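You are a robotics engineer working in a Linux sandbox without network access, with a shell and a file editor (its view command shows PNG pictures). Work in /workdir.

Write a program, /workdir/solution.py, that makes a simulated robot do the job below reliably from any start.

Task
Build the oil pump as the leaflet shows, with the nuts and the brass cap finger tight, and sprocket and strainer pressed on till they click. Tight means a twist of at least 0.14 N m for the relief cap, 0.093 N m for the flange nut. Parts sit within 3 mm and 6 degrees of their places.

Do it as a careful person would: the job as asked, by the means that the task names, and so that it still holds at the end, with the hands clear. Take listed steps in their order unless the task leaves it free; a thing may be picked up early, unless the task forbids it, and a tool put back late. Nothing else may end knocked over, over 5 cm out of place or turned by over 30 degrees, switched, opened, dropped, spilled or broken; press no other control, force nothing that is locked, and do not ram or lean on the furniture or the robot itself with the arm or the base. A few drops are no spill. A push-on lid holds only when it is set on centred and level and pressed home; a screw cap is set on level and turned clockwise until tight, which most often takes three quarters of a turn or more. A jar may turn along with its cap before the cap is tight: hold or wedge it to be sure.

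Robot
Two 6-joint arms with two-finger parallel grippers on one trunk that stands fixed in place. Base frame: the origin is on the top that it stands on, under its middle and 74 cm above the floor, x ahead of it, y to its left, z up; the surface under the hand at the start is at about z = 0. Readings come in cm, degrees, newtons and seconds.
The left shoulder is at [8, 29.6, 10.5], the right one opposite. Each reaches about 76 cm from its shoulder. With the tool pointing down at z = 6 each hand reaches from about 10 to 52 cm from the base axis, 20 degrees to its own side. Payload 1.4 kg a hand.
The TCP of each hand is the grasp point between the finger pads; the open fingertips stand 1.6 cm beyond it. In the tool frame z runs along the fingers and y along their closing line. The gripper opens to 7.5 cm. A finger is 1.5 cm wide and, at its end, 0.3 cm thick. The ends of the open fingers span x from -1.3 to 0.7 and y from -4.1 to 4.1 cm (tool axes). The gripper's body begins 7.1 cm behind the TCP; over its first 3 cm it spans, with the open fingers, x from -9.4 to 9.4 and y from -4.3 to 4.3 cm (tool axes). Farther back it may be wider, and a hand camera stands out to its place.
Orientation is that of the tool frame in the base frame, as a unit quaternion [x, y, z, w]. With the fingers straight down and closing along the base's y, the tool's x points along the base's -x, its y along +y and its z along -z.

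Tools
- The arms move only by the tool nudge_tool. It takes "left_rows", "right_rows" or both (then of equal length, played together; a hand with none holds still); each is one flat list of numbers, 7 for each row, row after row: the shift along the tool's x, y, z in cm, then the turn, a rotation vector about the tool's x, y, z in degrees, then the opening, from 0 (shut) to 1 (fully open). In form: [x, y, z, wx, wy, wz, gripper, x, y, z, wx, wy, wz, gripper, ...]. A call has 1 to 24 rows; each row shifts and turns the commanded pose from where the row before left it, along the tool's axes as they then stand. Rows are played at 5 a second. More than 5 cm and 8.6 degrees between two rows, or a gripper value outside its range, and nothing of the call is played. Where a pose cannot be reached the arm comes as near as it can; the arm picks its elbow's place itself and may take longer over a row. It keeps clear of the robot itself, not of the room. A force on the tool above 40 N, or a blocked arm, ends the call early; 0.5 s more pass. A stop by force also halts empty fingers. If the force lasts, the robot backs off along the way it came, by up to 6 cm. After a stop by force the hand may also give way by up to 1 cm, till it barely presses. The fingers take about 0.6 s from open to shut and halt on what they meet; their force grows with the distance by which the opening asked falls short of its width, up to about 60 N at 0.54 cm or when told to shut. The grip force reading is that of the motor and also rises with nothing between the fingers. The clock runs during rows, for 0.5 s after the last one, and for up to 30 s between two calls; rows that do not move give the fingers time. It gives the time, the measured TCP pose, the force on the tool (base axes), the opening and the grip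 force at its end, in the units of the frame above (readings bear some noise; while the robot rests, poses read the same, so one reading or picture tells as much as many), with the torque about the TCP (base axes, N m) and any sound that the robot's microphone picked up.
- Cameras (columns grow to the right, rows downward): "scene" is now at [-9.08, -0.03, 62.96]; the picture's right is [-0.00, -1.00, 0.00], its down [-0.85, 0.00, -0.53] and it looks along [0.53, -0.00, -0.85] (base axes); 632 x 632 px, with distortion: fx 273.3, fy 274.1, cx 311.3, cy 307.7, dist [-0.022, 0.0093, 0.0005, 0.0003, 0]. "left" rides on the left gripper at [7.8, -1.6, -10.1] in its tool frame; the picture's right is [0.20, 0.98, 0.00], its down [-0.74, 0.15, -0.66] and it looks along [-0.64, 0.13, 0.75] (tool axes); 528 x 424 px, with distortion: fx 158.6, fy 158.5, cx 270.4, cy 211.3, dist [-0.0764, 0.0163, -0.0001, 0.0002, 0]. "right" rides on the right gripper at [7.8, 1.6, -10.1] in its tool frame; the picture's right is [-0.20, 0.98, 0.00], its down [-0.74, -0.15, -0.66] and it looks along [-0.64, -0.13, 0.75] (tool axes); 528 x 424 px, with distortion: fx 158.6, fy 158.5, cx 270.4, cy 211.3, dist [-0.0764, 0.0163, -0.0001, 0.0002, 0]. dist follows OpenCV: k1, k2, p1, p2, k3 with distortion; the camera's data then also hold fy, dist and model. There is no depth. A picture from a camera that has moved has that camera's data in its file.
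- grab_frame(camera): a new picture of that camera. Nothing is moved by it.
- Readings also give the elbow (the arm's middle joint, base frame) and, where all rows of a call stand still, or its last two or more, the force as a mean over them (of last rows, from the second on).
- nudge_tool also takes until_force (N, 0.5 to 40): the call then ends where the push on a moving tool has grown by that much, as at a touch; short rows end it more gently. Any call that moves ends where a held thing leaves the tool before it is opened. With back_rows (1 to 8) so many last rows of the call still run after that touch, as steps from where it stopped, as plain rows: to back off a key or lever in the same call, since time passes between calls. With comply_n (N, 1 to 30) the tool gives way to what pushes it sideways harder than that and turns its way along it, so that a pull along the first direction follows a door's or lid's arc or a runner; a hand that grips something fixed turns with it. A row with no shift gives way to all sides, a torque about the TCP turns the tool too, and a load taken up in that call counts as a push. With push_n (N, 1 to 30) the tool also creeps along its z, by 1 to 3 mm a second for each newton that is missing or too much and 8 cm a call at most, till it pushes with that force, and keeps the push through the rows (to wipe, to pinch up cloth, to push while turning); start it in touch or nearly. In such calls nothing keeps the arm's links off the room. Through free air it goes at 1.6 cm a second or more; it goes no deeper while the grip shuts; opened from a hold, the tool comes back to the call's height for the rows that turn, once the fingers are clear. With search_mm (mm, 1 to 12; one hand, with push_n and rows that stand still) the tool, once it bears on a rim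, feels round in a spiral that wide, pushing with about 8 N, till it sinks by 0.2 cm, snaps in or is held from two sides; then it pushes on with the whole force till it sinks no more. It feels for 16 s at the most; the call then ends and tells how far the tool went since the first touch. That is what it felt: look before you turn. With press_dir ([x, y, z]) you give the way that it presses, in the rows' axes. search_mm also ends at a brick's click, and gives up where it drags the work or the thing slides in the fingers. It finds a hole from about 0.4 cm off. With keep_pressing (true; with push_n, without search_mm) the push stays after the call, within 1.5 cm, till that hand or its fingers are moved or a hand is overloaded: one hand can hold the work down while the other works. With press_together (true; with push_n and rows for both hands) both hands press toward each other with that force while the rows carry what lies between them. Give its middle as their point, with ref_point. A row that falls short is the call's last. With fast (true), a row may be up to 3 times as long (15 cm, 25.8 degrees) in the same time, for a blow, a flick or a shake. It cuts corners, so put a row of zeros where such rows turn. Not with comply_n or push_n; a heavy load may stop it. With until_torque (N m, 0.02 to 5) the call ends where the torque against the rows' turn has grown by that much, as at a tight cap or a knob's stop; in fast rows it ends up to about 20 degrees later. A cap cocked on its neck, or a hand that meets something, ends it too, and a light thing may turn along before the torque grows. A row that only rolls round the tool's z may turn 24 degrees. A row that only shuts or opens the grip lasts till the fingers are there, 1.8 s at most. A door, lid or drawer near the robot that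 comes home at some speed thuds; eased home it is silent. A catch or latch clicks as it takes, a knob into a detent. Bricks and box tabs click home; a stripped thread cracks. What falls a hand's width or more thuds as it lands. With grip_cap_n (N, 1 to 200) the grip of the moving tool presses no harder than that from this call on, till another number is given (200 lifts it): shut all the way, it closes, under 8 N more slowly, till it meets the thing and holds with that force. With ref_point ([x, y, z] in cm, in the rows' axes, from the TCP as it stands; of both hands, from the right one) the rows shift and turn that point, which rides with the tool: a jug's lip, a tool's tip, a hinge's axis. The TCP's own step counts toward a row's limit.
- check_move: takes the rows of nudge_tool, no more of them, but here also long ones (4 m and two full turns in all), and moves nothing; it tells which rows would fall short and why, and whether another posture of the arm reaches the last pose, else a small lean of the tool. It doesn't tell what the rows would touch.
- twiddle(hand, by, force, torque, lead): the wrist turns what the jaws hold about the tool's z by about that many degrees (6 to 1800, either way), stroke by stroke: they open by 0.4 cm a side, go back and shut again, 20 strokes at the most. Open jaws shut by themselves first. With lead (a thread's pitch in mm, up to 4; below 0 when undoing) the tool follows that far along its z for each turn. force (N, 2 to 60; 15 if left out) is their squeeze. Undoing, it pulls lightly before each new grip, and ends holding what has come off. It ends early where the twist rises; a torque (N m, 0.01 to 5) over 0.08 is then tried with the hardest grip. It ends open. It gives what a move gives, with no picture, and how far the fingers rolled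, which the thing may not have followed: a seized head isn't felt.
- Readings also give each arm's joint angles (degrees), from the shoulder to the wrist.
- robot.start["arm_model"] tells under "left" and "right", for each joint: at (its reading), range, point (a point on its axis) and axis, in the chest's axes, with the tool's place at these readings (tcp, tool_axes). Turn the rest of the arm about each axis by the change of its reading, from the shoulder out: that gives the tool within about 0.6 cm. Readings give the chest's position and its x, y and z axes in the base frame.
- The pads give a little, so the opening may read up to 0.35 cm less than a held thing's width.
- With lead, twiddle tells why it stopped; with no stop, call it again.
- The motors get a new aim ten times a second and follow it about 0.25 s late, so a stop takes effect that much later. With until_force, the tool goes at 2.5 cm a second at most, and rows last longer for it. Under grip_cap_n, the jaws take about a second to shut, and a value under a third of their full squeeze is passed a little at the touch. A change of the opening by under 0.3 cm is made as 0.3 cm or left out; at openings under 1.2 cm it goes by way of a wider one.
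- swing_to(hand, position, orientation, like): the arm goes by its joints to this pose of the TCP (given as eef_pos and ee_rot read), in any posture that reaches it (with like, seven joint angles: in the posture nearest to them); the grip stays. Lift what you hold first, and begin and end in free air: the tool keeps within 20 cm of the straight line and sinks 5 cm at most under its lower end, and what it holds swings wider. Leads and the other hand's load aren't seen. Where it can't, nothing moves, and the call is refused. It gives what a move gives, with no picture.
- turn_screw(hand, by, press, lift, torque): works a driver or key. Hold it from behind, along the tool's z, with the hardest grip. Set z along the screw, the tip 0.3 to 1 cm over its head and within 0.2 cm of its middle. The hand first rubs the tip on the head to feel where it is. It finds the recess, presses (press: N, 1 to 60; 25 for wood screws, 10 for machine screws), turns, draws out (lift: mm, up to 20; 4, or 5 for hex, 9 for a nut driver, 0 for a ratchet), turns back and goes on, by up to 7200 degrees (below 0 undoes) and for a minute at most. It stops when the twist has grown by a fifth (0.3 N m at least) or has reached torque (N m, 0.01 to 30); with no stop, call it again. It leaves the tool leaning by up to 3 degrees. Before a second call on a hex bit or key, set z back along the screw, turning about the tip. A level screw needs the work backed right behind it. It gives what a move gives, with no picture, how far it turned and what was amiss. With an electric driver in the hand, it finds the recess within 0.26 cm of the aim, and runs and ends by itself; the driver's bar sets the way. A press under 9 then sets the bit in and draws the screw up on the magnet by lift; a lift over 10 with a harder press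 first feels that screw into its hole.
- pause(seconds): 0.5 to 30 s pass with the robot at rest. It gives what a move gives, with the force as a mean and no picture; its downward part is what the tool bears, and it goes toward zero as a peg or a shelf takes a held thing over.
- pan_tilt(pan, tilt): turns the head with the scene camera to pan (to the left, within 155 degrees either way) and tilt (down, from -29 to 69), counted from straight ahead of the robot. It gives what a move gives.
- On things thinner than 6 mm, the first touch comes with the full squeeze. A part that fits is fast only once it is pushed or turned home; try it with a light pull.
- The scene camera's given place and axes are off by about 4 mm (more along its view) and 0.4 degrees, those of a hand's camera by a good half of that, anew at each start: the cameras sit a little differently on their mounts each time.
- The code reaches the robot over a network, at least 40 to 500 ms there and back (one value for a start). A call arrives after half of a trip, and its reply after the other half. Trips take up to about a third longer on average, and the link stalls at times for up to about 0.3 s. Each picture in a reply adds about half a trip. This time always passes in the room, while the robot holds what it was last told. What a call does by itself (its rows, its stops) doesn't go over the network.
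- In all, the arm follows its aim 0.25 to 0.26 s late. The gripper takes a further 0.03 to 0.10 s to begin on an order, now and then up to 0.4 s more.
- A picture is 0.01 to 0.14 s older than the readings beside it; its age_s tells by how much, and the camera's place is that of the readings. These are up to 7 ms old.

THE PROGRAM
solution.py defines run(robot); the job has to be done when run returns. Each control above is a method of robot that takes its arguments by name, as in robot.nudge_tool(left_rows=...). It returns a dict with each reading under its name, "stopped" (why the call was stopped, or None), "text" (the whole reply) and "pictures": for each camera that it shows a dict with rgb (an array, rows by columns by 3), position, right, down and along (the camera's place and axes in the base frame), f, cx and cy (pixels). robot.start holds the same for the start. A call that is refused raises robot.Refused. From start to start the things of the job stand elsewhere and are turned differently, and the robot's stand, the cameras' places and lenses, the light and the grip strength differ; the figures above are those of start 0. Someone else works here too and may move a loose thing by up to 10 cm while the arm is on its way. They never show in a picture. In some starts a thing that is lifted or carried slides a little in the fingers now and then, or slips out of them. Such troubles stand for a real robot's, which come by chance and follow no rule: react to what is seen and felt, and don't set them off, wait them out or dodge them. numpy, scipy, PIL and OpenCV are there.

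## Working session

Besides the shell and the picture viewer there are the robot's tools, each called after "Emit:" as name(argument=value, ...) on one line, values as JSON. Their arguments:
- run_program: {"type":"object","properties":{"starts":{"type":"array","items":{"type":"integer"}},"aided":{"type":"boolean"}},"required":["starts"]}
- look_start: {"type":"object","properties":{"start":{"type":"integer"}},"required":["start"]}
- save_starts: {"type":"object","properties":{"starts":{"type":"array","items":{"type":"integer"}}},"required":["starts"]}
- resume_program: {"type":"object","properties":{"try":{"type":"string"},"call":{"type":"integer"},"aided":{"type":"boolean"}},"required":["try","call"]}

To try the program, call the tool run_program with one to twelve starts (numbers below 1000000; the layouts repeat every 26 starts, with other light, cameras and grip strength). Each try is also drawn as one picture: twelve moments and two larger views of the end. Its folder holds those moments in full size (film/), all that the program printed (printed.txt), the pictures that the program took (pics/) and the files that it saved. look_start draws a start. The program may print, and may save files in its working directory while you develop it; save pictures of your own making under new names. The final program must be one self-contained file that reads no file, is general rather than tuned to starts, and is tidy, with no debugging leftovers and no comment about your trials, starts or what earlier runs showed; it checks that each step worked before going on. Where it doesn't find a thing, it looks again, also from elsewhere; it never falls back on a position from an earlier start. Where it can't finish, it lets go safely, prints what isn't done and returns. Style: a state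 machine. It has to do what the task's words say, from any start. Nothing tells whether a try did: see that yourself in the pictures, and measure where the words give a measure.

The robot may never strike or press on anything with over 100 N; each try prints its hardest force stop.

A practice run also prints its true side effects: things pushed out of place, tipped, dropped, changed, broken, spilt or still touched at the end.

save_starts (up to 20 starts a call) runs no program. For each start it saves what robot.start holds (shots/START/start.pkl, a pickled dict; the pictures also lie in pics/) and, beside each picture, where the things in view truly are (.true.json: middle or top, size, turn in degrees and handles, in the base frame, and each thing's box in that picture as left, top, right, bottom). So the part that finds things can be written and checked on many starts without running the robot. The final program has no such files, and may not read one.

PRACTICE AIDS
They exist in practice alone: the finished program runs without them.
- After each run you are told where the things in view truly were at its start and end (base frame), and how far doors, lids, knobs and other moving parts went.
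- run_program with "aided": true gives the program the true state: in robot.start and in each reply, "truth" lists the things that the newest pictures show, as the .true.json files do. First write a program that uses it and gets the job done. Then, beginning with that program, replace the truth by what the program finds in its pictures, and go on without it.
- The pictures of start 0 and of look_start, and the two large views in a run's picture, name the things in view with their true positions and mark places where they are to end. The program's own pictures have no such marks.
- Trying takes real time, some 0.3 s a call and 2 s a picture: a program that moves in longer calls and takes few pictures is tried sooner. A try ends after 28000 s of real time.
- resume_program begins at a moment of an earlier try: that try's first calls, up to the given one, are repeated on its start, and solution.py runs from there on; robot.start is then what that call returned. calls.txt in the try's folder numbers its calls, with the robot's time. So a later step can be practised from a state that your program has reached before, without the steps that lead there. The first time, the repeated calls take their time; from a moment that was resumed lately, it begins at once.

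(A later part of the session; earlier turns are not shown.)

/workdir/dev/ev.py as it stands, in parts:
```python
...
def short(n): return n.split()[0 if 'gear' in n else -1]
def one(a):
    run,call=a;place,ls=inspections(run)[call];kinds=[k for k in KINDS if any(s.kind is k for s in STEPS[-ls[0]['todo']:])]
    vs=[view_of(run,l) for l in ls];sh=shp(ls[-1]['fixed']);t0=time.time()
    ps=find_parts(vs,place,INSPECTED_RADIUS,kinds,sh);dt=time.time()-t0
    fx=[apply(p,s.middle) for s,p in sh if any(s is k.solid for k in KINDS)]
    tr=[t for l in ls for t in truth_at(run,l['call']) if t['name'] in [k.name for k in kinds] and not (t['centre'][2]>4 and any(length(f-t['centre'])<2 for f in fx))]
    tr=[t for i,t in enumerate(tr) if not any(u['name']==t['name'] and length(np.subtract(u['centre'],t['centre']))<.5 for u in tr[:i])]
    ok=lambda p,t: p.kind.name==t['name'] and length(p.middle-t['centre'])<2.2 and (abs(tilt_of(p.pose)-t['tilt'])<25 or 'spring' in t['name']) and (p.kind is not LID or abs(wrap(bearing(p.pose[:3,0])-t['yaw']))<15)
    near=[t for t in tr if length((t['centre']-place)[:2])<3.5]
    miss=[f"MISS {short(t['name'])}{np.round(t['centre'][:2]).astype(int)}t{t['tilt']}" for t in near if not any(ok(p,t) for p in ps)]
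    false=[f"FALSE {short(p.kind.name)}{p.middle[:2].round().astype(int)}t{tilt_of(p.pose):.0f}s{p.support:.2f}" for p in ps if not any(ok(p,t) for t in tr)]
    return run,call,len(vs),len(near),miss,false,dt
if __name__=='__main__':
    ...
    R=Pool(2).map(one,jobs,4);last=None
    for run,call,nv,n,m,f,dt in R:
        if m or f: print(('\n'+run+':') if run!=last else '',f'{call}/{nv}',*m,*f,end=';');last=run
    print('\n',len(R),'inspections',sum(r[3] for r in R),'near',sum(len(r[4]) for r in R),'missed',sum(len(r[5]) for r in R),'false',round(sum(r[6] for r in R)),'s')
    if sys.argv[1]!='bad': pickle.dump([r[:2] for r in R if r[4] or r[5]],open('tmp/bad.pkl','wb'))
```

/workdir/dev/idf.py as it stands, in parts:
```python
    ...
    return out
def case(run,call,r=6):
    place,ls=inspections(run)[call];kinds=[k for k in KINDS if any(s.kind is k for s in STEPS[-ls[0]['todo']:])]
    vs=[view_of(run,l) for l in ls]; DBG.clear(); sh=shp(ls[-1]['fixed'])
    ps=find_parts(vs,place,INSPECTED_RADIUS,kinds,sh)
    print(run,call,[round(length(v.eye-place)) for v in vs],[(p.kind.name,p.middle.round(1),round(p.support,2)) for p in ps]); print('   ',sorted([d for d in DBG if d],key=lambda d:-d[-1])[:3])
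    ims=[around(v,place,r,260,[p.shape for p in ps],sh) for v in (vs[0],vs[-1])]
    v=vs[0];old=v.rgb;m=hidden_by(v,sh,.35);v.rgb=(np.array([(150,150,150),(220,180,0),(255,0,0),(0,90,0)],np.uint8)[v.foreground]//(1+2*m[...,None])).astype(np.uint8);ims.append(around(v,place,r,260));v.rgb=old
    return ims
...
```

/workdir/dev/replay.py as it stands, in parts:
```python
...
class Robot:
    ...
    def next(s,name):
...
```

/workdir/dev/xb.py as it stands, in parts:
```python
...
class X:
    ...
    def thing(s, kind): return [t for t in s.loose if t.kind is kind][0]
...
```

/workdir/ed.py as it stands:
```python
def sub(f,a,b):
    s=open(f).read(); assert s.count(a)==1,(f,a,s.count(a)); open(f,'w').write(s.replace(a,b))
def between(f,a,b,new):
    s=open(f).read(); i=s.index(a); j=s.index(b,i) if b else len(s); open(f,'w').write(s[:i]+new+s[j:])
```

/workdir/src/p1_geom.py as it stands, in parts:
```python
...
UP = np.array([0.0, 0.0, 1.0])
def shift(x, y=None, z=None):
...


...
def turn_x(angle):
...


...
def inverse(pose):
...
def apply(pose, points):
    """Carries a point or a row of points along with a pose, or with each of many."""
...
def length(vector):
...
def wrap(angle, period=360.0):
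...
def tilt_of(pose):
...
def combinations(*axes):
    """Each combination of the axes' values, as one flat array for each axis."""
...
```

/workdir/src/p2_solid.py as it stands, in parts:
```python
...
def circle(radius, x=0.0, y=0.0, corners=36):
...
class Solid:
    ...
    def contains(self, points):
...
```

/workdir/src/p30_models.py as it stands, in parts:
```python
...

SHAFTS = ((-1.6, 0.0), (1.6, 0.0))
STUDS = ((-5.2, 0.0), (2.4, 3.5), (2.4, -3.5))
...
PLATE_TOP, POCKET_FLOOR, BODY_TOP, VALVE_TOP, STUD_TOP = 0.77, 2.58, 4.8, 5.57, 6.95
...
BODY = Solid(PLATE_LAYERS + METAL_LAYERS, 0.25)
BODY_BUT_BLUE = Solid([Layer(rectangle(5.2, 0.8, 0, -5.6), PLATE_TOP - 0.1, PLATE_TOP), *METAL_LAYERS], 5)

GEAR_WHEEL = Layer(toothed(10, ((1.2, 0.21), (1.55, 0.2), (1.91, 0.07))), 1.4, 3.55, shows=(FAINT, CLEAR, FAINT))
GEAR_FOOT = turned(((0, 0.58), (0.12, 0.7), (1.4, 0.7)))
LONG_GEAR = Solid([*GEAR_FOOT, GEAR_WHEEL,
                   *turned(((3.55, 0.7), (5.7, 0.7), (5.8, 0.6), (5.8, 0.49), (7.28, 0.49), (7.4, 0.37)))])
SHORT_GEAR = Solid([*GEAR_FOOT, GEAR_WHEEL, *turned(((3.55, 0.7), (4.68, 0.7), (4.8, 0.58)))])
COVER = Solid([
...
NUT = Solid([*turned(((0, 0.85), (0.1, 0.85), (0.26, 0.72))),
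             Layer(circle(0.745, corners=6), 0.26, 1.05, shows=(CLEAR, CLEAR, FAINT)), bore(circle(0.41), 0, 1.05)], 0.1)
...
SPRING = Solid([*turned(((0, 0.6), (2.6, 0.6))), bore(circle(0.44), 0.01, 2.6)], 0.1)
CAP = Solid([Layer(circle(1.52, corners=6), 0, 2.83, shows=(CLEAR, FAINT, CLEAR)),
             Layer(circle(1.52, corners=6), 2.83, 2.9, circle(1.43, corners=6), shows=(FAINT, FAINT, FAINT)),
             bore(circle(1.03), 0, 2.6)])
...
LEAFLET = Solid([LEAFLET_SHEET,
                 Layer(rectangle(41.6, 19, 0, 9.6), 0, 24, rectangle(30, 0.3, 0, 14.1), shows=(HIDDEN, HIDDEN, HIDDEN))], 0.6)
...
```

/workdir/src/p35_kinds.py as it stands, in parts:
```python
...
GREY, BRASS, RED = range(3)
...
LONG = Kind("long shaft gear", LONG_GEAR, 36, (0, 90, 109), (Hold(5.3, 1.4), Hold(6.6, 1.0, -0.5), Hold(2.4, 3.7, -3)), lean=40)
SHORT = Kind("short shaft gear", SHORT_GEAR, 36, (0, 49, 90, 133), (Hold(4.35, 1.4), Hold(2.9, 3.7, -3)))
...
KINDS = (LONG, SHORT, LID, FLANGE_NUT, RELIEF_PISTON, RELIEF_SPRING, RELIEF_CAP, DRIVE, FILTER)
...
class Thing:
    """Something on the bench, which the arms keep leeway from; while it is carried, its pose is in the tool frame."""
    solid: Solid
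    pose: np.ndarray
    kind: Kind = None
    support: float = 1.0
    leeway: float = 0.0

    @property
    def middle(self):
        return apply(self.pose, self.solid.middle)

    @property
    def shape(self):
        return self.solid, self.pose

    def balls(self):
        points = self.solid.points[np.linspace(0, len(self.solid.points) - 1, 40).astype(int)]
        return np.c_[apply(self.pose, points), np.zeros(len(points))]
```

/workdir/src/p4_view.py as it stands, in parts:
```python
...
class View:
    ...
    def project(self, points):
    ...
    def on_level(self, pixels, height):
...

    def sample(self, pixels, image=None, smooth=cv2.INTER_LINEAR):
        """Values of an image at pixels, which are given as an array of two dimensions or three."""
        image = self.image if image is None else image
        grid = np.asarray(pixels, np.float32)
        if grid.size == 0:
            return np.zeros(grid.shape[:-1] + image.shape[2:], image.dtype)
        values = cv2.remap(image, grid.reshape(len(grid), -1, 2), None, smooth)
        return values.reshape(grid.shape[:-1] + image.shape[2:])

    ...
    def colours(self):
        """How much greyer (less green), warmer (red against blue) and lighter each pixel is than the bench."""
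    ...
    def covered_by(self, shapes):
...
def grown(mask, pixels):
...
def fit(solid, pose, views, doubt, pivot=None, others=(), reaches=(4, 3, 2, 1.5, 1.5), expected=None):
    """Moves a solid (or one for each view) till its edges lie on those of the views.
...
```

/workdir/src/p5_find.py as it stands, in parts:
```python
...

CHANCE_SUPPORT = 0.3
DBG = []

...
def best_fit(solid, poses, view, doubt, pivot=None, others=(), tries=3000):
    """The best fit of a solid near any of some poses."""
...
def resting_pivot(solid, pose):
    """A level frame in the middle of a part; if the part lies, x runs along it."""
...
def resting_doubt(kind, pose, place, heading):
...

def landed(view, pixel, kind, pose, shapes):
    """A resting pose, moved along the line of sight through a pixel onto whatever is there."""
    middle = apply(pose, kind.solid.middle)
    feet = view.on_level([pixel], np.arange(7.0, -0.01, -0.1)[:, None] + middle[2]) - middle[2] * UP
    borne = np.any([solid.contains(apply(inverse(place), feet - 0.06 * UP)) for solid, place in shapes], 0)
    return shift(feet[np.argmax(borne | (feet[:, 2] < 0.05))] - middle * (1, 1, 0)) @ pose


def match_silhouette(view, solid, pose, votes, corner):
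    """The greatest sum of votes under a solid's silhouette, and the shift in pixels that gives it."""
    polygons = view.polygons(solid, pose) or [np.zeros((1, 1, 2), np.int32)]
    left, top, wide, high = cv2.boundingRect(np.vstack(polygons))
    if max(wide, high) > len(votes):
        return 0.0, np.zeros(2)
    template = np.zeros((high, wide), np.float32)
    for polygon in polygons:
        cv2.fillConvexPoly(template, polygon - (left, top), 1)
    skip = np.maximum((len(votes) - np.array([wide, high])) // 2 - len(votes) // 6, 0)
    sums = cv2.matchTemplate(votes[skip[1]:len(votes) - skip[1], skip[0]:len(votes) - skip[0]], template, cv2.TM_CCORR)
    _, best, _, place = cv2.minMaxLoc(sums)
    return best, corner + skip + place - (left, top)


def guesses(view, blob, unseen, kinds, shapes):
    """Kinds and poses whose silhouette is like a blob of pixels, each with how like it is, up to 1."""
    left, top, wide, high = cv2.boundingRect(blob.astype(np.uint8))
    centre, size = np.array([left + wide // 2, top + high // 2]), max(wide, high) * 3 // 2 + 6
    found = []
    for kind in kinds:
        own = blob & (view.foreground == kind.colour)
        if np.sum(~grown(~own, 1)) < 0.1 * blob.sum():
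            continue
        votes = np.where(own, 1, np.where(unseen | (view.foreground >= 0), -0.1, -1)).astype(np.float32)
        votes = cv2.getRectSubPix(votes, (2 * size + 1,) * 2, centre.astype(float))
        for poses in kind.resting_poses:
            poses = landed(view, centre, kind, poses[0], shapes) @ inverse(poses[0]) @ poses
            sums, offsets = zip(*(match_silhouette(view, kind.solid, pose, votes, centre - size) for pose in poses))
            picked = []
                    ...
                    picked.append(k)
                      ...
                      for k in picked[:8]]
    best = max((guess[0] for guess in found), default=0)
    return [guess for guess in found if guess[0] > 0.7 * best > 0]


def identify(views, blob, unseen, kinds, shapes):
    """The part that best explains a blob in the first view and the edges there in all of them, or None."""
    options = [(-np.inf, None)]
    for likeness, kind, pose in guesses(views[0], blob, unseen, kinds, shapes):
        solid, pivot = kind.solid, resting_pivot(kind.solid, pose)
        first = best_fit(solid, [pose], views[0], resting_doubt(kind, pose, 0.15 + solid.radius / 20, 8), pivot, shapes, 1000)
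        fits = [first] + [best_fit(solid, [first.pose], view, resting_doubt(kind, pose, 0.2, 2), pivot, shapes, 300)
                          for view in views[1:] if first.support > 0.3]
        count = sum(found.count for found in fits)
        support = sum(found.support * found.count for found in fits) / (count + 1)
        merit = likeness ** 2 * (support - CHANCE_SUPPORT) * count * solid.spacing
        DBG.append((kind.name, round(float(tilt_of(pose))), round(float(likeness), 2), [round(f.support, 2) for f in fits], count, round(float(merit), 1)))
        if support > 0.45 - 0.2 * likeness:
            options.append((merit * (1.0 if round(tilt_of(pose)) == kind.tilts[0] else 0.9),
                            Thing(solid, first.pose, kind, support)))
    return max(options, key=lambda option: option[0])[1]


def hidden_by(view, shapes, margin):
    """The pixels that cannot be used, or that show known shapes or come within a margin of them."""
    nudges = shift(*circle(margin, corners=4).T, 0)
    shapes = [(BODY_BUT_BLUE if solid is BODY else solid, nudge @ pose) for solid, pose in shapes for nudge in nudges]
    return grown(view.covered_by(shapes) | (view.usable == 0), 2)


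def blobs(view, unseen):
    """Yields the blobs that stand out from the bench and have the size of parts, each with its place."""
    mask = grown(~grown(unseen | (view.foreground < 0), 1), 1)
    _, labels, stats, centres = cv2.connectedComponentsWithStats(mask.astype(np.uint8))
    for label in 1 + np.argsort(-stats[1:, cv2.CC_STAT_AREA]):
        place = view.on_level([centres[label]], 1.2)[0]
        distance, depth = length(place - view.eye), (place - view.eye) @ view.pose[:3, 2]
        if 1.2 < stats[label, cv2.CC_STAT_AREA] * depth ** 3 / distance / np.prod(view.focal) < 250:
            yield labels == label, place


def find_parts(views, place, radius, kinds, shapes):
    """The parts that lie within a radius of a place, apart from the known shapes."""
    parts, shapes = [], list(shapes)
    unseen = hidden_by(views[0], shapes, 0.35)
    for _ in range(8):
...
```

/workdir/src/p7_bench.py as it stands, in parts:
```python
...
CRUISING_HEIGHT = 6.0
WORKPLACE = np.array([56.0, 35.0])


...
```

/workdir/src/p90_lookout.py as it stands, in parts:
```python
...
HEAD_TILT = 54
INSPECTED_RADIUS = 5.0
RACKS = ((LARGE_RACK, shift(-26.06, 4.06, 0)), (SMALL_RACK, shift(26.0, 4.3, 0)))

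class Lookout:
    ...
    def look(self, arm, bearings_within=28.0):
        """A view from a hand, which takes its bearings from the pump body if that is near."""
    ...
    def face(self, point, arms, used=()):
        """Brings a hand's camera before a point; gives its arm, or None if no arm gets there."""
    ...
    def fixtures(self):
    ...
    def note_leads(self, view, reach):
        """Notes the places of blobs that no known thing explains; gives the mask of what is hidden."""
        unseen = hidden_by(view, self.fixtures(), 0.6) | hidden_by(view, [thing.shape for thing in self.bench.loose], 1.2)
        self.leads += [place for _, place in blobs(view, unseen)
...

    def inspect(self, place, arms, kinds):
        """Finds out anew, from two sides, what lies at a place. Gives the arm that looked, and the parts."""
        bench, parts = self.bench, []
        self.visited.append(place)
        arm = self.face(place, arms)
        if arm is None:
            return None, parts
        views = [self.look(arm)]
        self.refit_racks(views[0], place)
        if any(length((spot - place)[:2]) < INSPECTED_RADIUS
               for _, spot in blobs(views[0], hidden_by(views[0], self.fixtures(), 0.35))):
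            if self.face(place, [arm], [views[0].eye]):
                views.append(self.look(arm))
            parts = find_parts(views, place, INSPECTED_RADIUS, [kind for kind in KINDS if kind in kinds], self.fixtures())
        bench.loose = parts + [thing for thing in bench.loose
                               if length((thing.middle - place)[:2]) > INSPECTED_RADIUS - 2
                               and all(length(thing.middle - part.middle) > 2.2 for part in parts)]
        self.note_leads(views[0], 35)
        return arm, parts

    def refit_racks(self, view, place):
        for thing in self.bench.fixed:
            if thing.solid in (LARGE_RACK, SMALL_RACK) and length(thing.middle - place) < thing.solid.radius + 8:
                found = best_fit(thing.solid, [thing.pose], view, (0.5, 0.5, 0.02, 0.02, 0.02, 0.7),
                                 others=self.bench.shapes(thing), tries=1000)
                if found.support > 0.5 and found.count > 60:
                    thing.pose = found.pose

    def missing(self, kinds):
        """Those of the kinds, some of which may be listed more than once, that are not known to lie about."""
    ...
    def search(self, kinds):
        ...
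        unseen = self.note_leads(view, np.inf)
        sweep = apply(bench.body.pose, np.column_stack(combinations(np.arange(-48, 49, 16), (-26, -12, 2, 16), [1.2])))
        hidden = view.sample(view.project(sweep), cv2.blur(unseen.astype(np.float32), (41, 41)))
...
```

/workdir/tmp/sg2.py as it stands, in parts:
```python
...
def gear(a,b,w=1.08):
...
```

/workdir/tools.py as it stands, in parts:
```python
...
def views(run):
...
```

View /workdir/tmp/v.png

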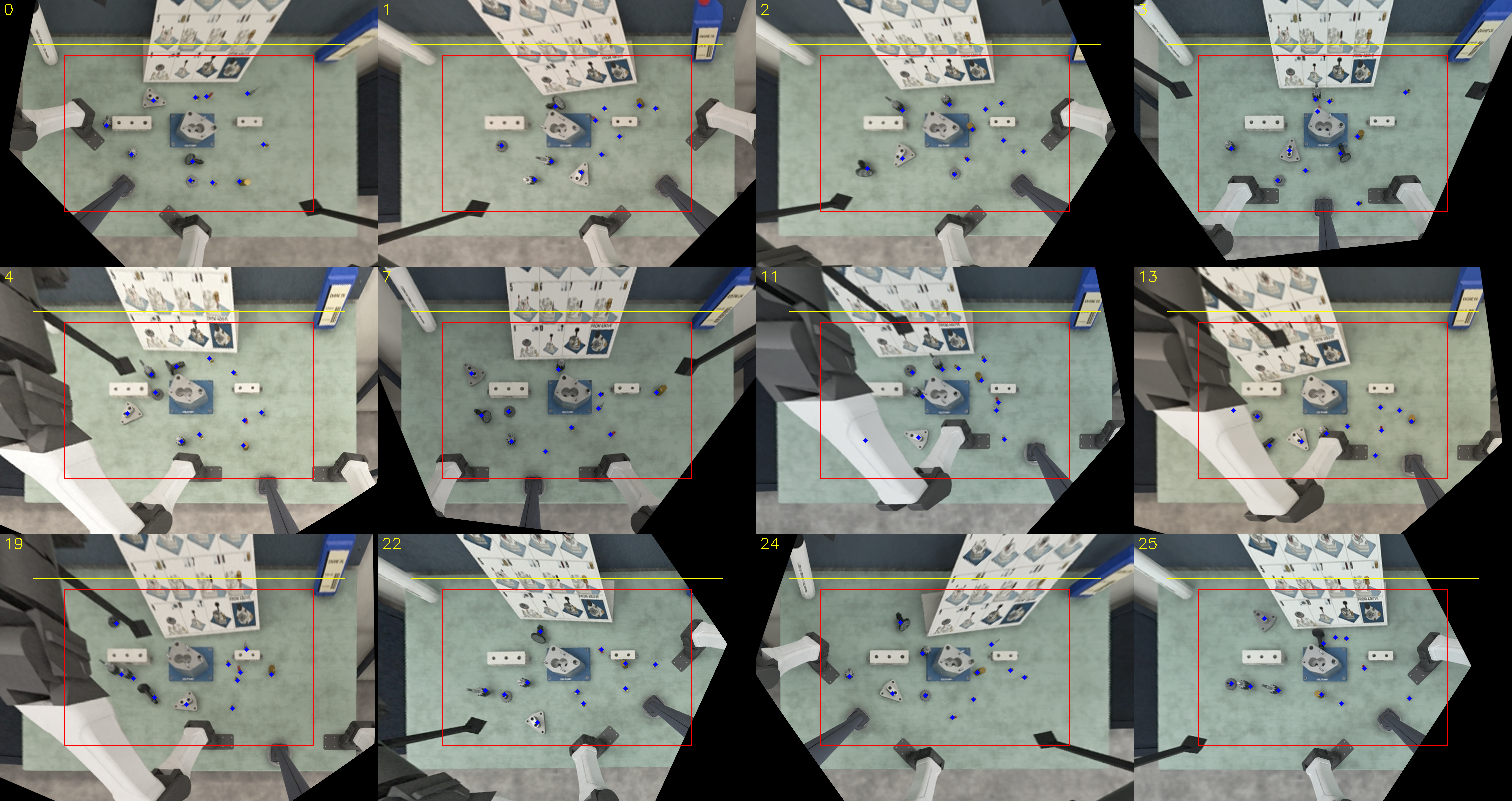

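```bash
cd /workdir && python3 - <<'E'
from ed import *
f='src/p30_models.py'
sub(f,'''(1.91, 0.07))), 1.4, 3.55,''','''(1.91, 0.07))), 1.42, 3.58,''')
sub(f,'''(0.12, 0.7), (1.4, 0.7)))''','''(0.12, 0.7), (1.42, 0.7)))''')
sub(f,'''((3.55, 0.7), (5.7''','''((3.58, 0.7), (5.7''')
sub(f,'''((3.55, 0.7), (4.68''','''((3.58, 0.7), (4.68''')
sub(f,'''SHAFTS = ((-1.6''','''WORKPLACE, BENCH_TOP = np.array([56.0, 35.0]), np.array([66.0, 41.0])
SHAFTS = ((-1.6''')
sub('src/p7_bench.py','''WORKPLACE = np.array([56.0, 35.0])
''','')
sub('src/p35_kinds.py','''    support: float = 1.0
''','''    support: float = 1.0
    certain: bool = True
''')
f='src/p4_view.py'
sub(f,'''    def sample(self''','''    def places(self, height):
        """For every pixel the point that it shows at a height."""
        high, wide = self.usable.shape
        rows, columns = combinations(np.arange(1.5, high, 4), np.arange(1.5, wide, 4))
        return cv2.resize(self.on_level(np.c_[columns, rows], height).reshape(len(set(rows)), -1, 3), (wide, high))

    def sample(self''')
f='src/p5_find.py'
sub(f,'''CHANCE_SUPPORT = 0.3
''','''CHANCE_SUPPORT, CERTAIN_SUPPORT, CERTAIN_LEAD = 0.3, 0.47, 18
PART_LEVEL = 1.2
COLOURED = (LEAFLET, NUT, CAP, SPRING)
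''')
between(f,'''def match_silhouette''','''def guesses''','''def nudged(view, solid, pose, pixels):
    """A pose, moved on its level so that the solid moves by some pixels in the view."""
    middle = apply(pose, solid.middle)
    return shift(view.on_level([view.project(middle) + pixels], middle[2])[0] - middle) @ pose


def match_silhouette(view, solid, pose, votes, centre):
    """The greatest sum of votes, which lie round a centre, under a solid's silhouette, and the pose that gives it."""
    polygons = view.polygons(solid, pose) or [np.zeros((1, 1, 2), np.int32)]
    left, top, wide, high = cv2.boundingRect(np.vstack(polygons))
    if max(wide, high) > len(votes):
        return 0.0, pose
    template = np.zeros((high, wide), np.float32)
    for polygon in polygons:
        cv2.fillConvexPoly(template, polygon - (left, top), 1)
    skip = np.maximum((len(votes) - np.array([wide, high])) // 2 - len(votes) // 6, 0)
    sums = cv2.matchTemplate(votes[skip[1]:len(votes) - skip[1], skip[0]:len(votes) - skip[0]], template, cv2.TM_CCORR)
    _, best, _, place = cv2.minMaxLoc(sums)
    return best, nudged(view, solid, pose, centre - len(votes) // 2 + skip + place - (left, top))


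def centred(view, solid, pose, centre):
    pixels = view.project(apply(pose, solid.corners))
    return nudged(view, solid, pose, centre - (pixels.min(0) + pixels.max(0)) / 2)


''')
between(f,'''            sums, offsets = zip''','''    best = max((guess''','''            matches = [match_silhouette(view, kind.solid, centred(view, kind.solid, pose, centre), votes, centre)
                       for pose in poses]
            least = 0.75 * max(total for total, _ in matches)
            sums, poses = zip(*(match_silhouette(view, kind.solid, pose, votes, centre) if total > least else (total, pose)
                                for total, pose in matches))
            picked = []
            for k in np.argsort(sums)[::-1]:
                if sums[k] > 0.88 * max(sums) and all(abs(wrap(k - other, len(sums))) > 1 for other in picked):
                    picked.append(k)
            found += [(sums[k] / own.sum(), kind,
                       landed(view, view.project(apply(poses[k], kind.solid.middle)), kind, poses[k], shapes))
                      for k in picked[:8]]
''')
between(f,'''def identify''',None,'''def identify(views, blob, unseen, kinds, shapes):
    """The part that best explains a blob in the first view and the edges there in all of them, or None."""
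    options = [(-np.inf, None)]
    for likeness, kind, pose in guesses(views[0], blob, unseen, kinds, shapes):
        solid, pivot = kind.solid, resting_pivot(kind.solid, pose)
        first = best_fit(solid, [pose], views[0], resting_doubt(kind, pose, 0.15 + solid.radius / 20, 8), pivot, shapes, 1000)
        fits = [first] + [best_fit(solid, [first.pose], view, resting_doubt(kind, pose, 0.2, 2), pivot, shapes, 300)
                          for view in views[1:] if first.support > CHANCE_SUPPORT]
        count = sum(found.count for found in fits)
        support = sum(found.support * found.count for found in fits) / (count + 1)
        merit = likeness ** 2 * (support - CHANCE_SUPPORT) * count * solid.spacing
        DBG.append((kind.name, round(float(tilt_of(pose))), round(float(likeness), 2), [round(f.support, 2) for f in fits], count, round(float(merit), 1)))
        if support > 0.55 - 0.2 * likeness:
            options.append((merit * (1.0 if round(tilt_of(pose)) == kind.tilts[0] else 0.9),
                            Thing(solid, first.pose, kind, support, support > CERTAIN_SUPPORT)))
    return max(options, key=lambda option: option[0])[1]


def tell_gears_apart(views, gear, kinds, shapes):
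    """Which gear it is and which way round it lies: only the lengths of the shaft's ends tell."""
    flipped = gear.pose @ shift(0, 0, GEAR_WHEEL.low + GEAR_WHEEL.high) @ turn_x(180)
    twins = [(kind, pose) for kind in (LONG, SHORT) for pose in (gear.pose, flipped)
             if kind in kinds and min(abs(tilt_of(pose) - tilt) for tilt in kind.tilts) < 22]
    if len(twins) < 2:
        return gear
    pivot, scores = resting_pivot(*gear.shape), np.zeros(len(twins))
    for view in views:
        seen = best_fit(gear.solid, [gear.pose], view, resting_doubt(gear.kind, gear.pose, 0.2, 2), pivot, shapes, 1000)
        fits = [fit(kind.solid, seen.pose @ inverse(gear.pose) @ pose, [view], (0.1, 0.1, 0.1, 2, 2, 2), pivot, shapes,
                    (2, 1.5, 1.5)) for kind, pose in twins]
        scores += [(found.support - CHANCE_SUPPORT) * found.count for found in fits]
    kind, pose = twins[scores.argmax()]
    return Thing(kind.solid, pose, kind, gear.support, gear.certain and np.diff(np.sort(scores))[-1] > CERTAIN_LEAD)


def hidden_by(view, shapes, margin):
    """The pixels that show some shapes or come within a margin of them."""
    nudges = shift(*circle(margin, corners=4).T, 0)
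    return grown(view.covered_by([(solid, nudge @ pose) for solid, pose in shapes for nudge in nudges]), 2)


def blind_spots(view, fixtures, margin):
    """The pixels in which no loose part would stand out; before grey things brass and red ones do."""
    body = next(pose for solid, pose in fixtures if solid is BODY)
    warmer = cv2.GaussianBlur(view.colours[..., 1], (0, 0), 1)
    grey = [(BODY_BUT_BLUE if solid is BODY else solid, pose) for solid, pose in fixtures if solid not in COLOURED]
    return ((view.usable == 0) | np.any(np.abs(apply(inverse(body), view.places(0))[..., :2]) > BENCH_TOP, -1)
            | hidden_by(view, [(solid, pose) for solid, pose in fixtures if solid in COLOURED], margin)
            | hidden_by(view, grey, margin) & ~grown(warmer > 0.65, 1)
            | hidden_by(view, [(BODY, body)], margin) & grown(warmer < -0.27, 1))


def blobs(view, unseen):
    """Yields the blobs that stand out from the bench and have the size of parts, each with its place."""
    mask = grown(~grown(unseen | (view.foreground < 0), 1), 1)
    _, labels, stats, centres = cv2.connectedComponentsWithStats(mask.astype(np.uint8))
    for label in 1 + np.argsort(-stats[1:, cv2.CC_STAT_AREA]):
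        place = view.on_level([centres[label]], PART_LEVEL)[0]
        distance, depth = length(place - view.eye), (place - view.eye) @ view.pose[:3, 2]
        if 1.2 < stats[label, cv2.CC_STAT_AREA] * depth ** 3 / distance / np.prod(view.focal) < 250:
            yield labels == label, place


def blob_at(view, unseen, place):
    """The largest blob that reaches to near a place, or None."""
    near = np.linalg.norm(view.places(PART_LEVEL)[..., :2] - place[:2], axis=-1) < INSPECTED_RADIUS
    return next((blob for blob, _ in blobs(view, unseen) if np.any(blob & near)), None)


def find_parts(views, place, kinds, fixtures):
    """The parts that lie near a place, going by the blobs in the first of the views."""
    parts, shapes = [], list(fixtures)
    unseen = blind_spots(views[0], shapes, 0.3)
    for _ in range(6):
        blob = blob_at(views[0], unseen, place)
        if blob is None:
            break
        DBG.append(None)
        part = identify(views, blob, unseen, kinds, shapes)
        if part:
            parts.append(tell_gears_apart(views, part, kinds, shapes) if part.kind in (LONG, SHORT) else part)
            shapes.append(parts[-1].shape)
            blob = grown(views[0].covered_by(shapes[-1:]), 4)
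        unseen |= blob
    return parts
''')
sub(f,'''PART_LEVEL = 1.2
''','''PART_LEVEL, INSPECTED_RADIUS = 1.2, 3.5
''')
f='src/p90_lookout.py'
sub(f,'''INSPECTED_RADIUS = 5.0
''','''MOST_VIEWS = 4
''')
sub(f,'''unseen = hidden_by(view, self.fixtures(), 0.6) |''','''unseen = blind_spots(view, self.fixtures(), 0.6) |''')
between(f,'''    def inspect''','''    def refit_racks''','''    def inspect(self, place, arms, kinds):
        """Finds out anew what lies at a place. Gives the arm that looked, and the parts."""
        self.visited.append(place)
        arm = self.face(place, arms)
        if arm is None:
            return None, []
        view, parts = self.look(arm), []
        self.refit_racks(view, place)
        if blob_at(view, blind_spots(view, self.fixtures(), 0.3), place) is not None:
            parts = self.make_out(arm, [view], place, [kind for kind in KINDS if kind in kinds])
        self.bench.loose = parts + [thing for thing in self.bench.loose if length((thing.middle - place)[:2]) > 2
                                    and all(length(thing.middle - part.middle) > 2.2 for part in parts)]
        self.note_leads(view, 35)
        return arm, parts

    def make_out(self, arm, views, place, kinds):
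        """Looks from a second side, and from more while in doubt, to tell the parts at a place."""
        findings = []
        for turn_ in range(MOST_VIEWS):
            if turn_ != 1 and self.face(place, [arm], [view.eye for view in views]):
                views.append(self.look(arm))
            first = turn_ % len(views)
            parts = find_parts(views[first:] + views[:first], place, kinds, self.fixtures())
            findings += [parts] * bool(parts)
            if (parts and parts[0].certain) or (turn_ and not findings):
                return parts
        return findings[-1]

''')
sub(f,'''(-26, -12, 2, 16), [1.2])''','''(-26, -12, 2, 16), [PART_LEVEL])''')
for g in ('dev/idf.py','dev/ev.py'):
    s=open(g).read().replace('find_parts(vs,place,INSPECTED_RADIUS,kinds,sh)','fp(vs,place,kinds,sh)').replace('hidden_by(v,sh,.35)','blind_spots(v,sh,.3)');open(g,'w').write(s)
sub('dev/idf.py','def case(','''def fp(vs,place,kinds,sh):
    F=[]
    for k in range(len(vs)):
        ps=find_parts((vs[k:]+vs[:k])[:2] if k<2 and len(vs)<3 else vs[k:]+vs[:k],place,kinds,sh);F+=[ps]*bool(ps)
        if ps and ps[0].certain: break
    return F[-1] if F else []
def case(''')
sub('dev/ev.py',"    return run,call,len(vs),len(near),miss,false,dt","    return run,call,len(vs),len(near),miss,false,dt,[(short(p.kind.name),round(p.support,2),p.certain) for p in ps if any(ok(p,t) for t in tr)]")
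sub('dev/ev.py',"for run,call,nv,n,m,f,dt in R:","for run,call,nv,n,m,f,dt,g in R:")
sub('dev/ev.py',"    if sys.argv[1]!='bad'","    print('uncertain',sorted((g[1],g[0]) for r in R for g in r[7] if not g[2]))\n    if sys.argv[1]!='bad'")
E
time python3 dev/ev.py bad
```

```text
019_start2: 167/2 MISS short[22  0]t133 FALSE short[22  0]t46s0.80;
020_start53: 1337/2 MISS strainer[60 10]t76 FALSE strainer[49 14]t80s0.47;
020_start77: 193/2 MISS cover[72  8]t0;
 25 inspections 17 near 3 missed 2 false 91 s
uncertain [(0.39, 'cover'), (0.71, 'short')]
real	0m47.530s
user	1m31.674s
sys	0m0.904s
```

```bash
cd /workdir && python3 dev/idf.py 020_start53 1337 020_start77 193 183 235| cut -c1-230; time python3 dev/ev.py 019 020
```

```text
020_start53 1337 [23, 20] [('oil strainer', array([49.4, 14.4, 13. ]), 0.47)]
    [('oil strainer', 76, 0.61, [0.36, 0.6], 103, 1.0), ('oil strainer', 76, 0.58, [0.36, 0.64], 93, 1.0), ('oil strainer', 88, 0.62, [0.35, 0.34], 255, 0.7)]
020_start77 193 [23, 23] [('pump cover', array([76.8, 13.2,  1.1]), 0.39)]
    [('pump cover', 0, 0.86, [0.69, 0.09], 694, 8.8), ('pump cover', 0, 0.89, [0.56, 0.14], 706, 5.6), ('oil strainer', 88, 0.64, [0.3], 124, -0.0)]
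020_start77 183 [23, 22] [('pump cover', array([72.3,  8.1,  1. ]), 0.61)]
    [('pump cover', 0, 0.87, [0.59, 0.64], 709, 33.2), ('pump cover', 180, 0.75, [0.33, 0.32], 633, 1.6), ('oil strainer', 76, 0.69, [0.26], 112, -0.3)]
020_start77 235 [23, 23] [('pump cover', array([77. , 13.1,  1.1]), 0.63)]
    [('pump cover', 0, 0.86, [0.67, 0.59], 750, 35.9), ('pump cover', 180, 0.61, [0.4, 0.25], 676, 0.9)]
Still running in the background as job /tmp/bash_jobs.1000/6ebf4fa9e234 (pid 7478).
```

View /workdir/tmp/v.png

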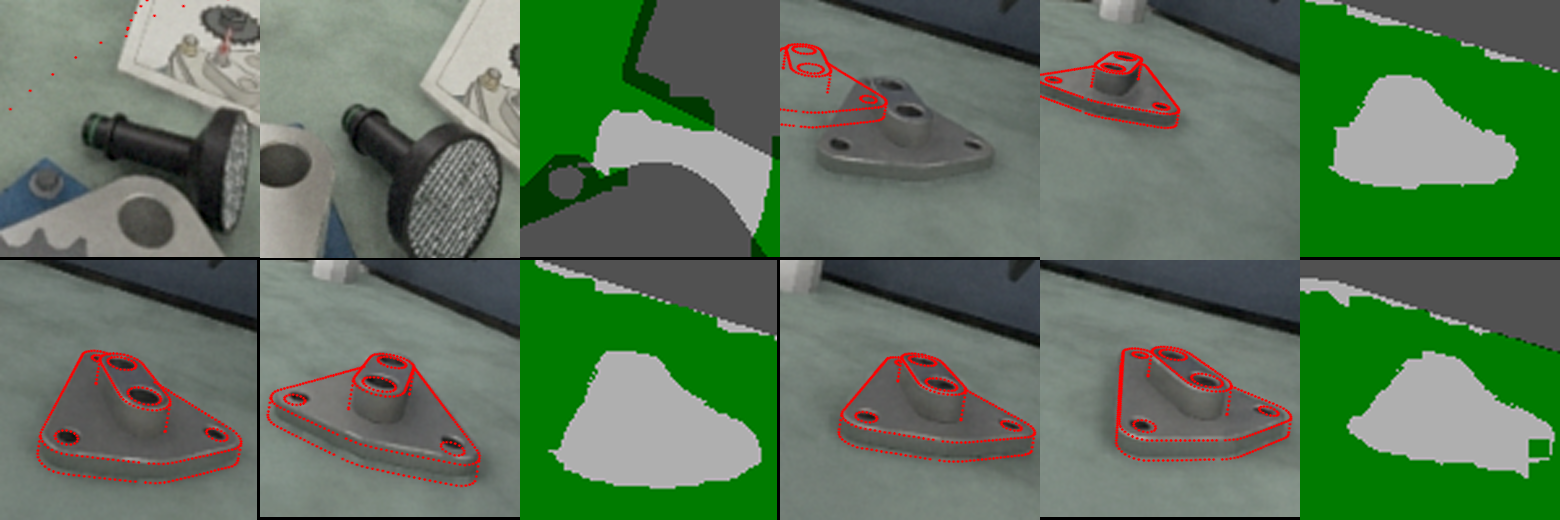

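```bash
cd /workdir && sleep 200; cat /tmp/bash_jobs.1000/6ebf4fa9e234/stdout | tail -n +9; python3 - <<'E'
from ed import *
f='src/p5_find.py'
between(f,'''def landed''','''def nudged''','''def landings(view, pixel, kind, pose, shapes):
    """The shifts that take a resting pose along the line of sight through a pixel onto the bench or onto a shape."""
    middle = apply(pose, kind.solid.middle)
    heights = np.arange(0, PLATE_TOP + 0.2 if kind.colour == GREY else STUD_TOP + 0.2, 0.1)
    feet = view.on_level([pixel], heights[:, None] + middle[2]) - middle[2] * UP
    sunk = np.any([solid.contains(apply(inverse(place), feet + 0.05 * UP)) for solid, place in shapes], 0)
    borne = np.any([solid.contains(apply(inverse(place), feet - 0.06 * UP)) for solid, place in shapes], 0)
    return shift(feet[(heights == 0) | (borne & ~sunk)] - middle * (1, 1, 0))


''')
sub(f,'''        for poses in kind.resting_poses:
            poses = landed(view, centre, kind, poses[0], shapes) @ inverse(poses[0]) @ poses
''','''        for poses in (landing @ group for group in kind.resting_poses
                      for landing in landings(view, centre, kind, group[0], shapes)):
''')
between(f,'''            found += [(sums[k] / own.sum(), kind,''','''    best = max((guess''','''            found += [(sums[k] / own.sum(), kind, poses[k]) for k in picked[:8]]
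''')
E
```

```text
019_start13: 46/2 MISS short[15 38]t0 FALSE long[15 39]t0s0.71;
019_start2: 167/2 MISS short[22  0]t133 FALSE short[22  0]t46s0.80;
019_start9: 84/2 MISS piston[ 51 -38]t0;
020_start53: 1337/2 MISS strainer[60 10]t76 FALSE strainer[49 14]t80s0.47;
020_start59: 50/1 FALSE short[ 53 -18]t51s0.53;
020_start71: 50/2 MISS piston[48 15]t0;
020_start74: 42/2 MISS piston[30 20]t0;
020_start77: 193/2 MISS cover[72  8]t0;
 429 inspections 232 near 7 missed 4 false 1229 s
uncertain [(0.39, 'cover'), (0.43, 'sprocket'), (0.44, 'piston'), (0.45, 'short'), (0.46, 'piston'), (0.46, 'piston'), (0.46, 'sprocket'), (0.46, 'sprocket'), (0.46, 'sprocket'), (0.47, 'short'), (0.49, 'short'), (0.56, 'short'), (0.6, 'short'), (0.6, 'short'), (0.61, 'short'), (0.62, 'short'), (0.63, 'short'), (0.64, 'short'), (0.66, 'short'), (0.66, 'short'), (0.68, 'short'), (0.68, 'short'), (0.69, 'long'), (0.69, 'long'), (0.69, 'long'), (0.71, 'short'), (0.71, 'short'), (0.75, 'short'), (0.75, 'short'), (0.76, 'short'), (0.78, 'short'), (0.79, 'short')]
```

```bash
cd /workdir && python3 dev/idf.py 019_start13 46 019_start9 84 020_start53 1337 020_start59 50 020_start71 50 020_start74 42| cut -c1-250
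```

```text
019_start13 46 [20, 20] [('long shaft gear', array([15. , 38.9,  3.7]), 0.71)]
    [('short shaft gear', 0, 0.84, [0.66, 0.75], 584, 25.1), ('short shaft gear', 0, 0.77, [0.76, 0.66], 584, 21.2), ('long shaft gear', 0, 0.74, [0.76, 0.63], 601, 19.3)]
019_start9 84 [20, 20] []
    [('relief piston', 0, 0.81, [0.37, 0.39], 253, 1.3), ('relief piston', 0, 0.82, [0.39, 0.37], 253, 1.3), ('relief piston', 90, 0.65, [0.3], 149, -0.0)]
020_start53 1337 [23, 20] [('oil strainer', array([60. , 10.2,  1.7]), 0.69)]
    [('oil strainer', 76, 0.86, [0.65, 0.76], 488, 21.0), ('oil strainer', 76, 0.78, [0.65, 0.76], 488, 17.8), ('oil strainer', 88, 0.82, [0.53, 0.47], 564, 11.2)]
020_start59 50 [20] [('short shaft gear', array([ 53.2, -18.4,   2.1]), 0.53)]
    [('short shaft gear', 49, 0.87, [0.54], 349, 9.3), ('short shaft gear', 90, 0.88, [0.66], 218, 9.1), ('short shaft gear', 90, 0.87, [0.56], 271, 8.1)]
020_start71 50 [20, 20] []
    [('relief piston', 0, 0.77, [0.37, 0.36], 250, 0.9), ('relief piston', 0, 0.75, [0.36, 0.32], 251, 0.6), ('relief piston', 90, 0.69, [0.3], 121, -0.0)]
020_start74 42 [20, 20] []
    [('relief piston', 0, 0.77, [0.33, 0.35], 250, 0.5), ('relief piston', 0, 0.64, [0.35, 0.33], 250, 0.4), ('relief piston', 90, 0.71, [0.29], 141, -0.1)]
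```

View /workdir/tmp/v.png

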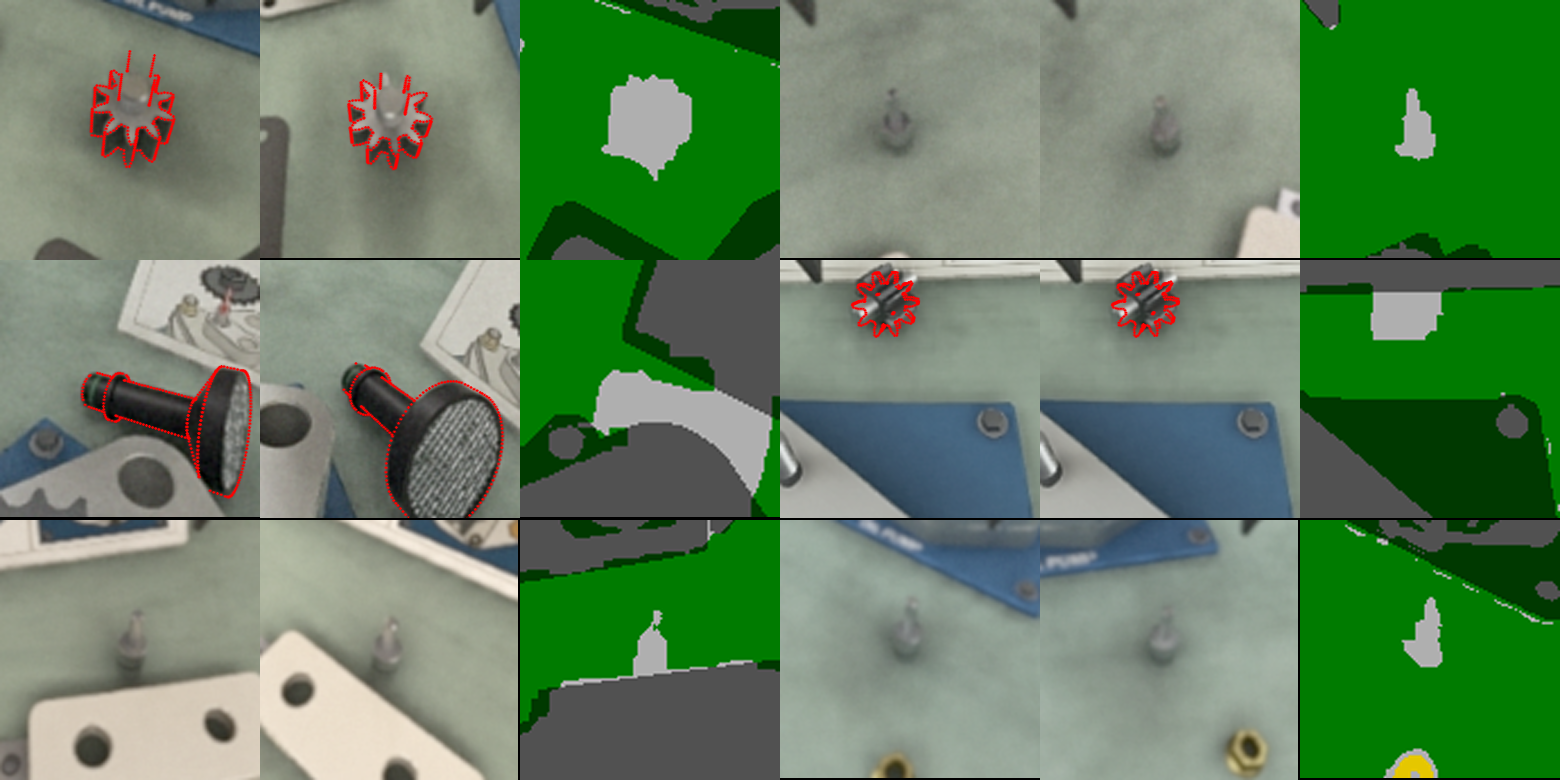

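```bash
cd /workdir && python3 - <<'E'
from ed import *
f='src/p5_find.py'
sub(f,'if support > 0.55 - 0.2 * likeness:','if support > 0.45 - 0.2 * likeness:')
sub(f,'''        scores += [(found.support - CHANCE_SUPPORT) * found.count for found in fits]
''','''        scores += [(found.support - CERTAIN_SUPPORT) * found.count for found in fits]
''')
sub('dev/ev.py','''    near=[t for t in tr''','''    def ag(p):
        o=[]
        for v in vs:
            s=v.covered_by([p.shape]);b=blind_spots(v,sh,.3);o.append(f'{np.mean((v.foreground>=0)[s&~b]):.2f}/{np.mean(b[s]):.1f}')
        return ' '.join(o)
    near=[t for t in tr''')
sub('dev/ev.py','''s{p.support:.2f}" for p in ps if not''','''s{p.support:.2f} {ag(p)}" for p in ps if not''')
sub('dev/ev.py','''[(short(p.kind.name),round(p.support,2),p.certain)''','''[(short(p.kind.name)+' '+(ag(p) if p.support<.47 else ''),round(p.support,2),p.support>.47)''')
E
python3 dev/ev.py 019 020 > tmp/ev.txt 2>&1; cat tmp/ev.txt
```

```text
Still running in the background as job /tmp/bash_jobs.1000/9f786280ca0c (pid 7653).
```

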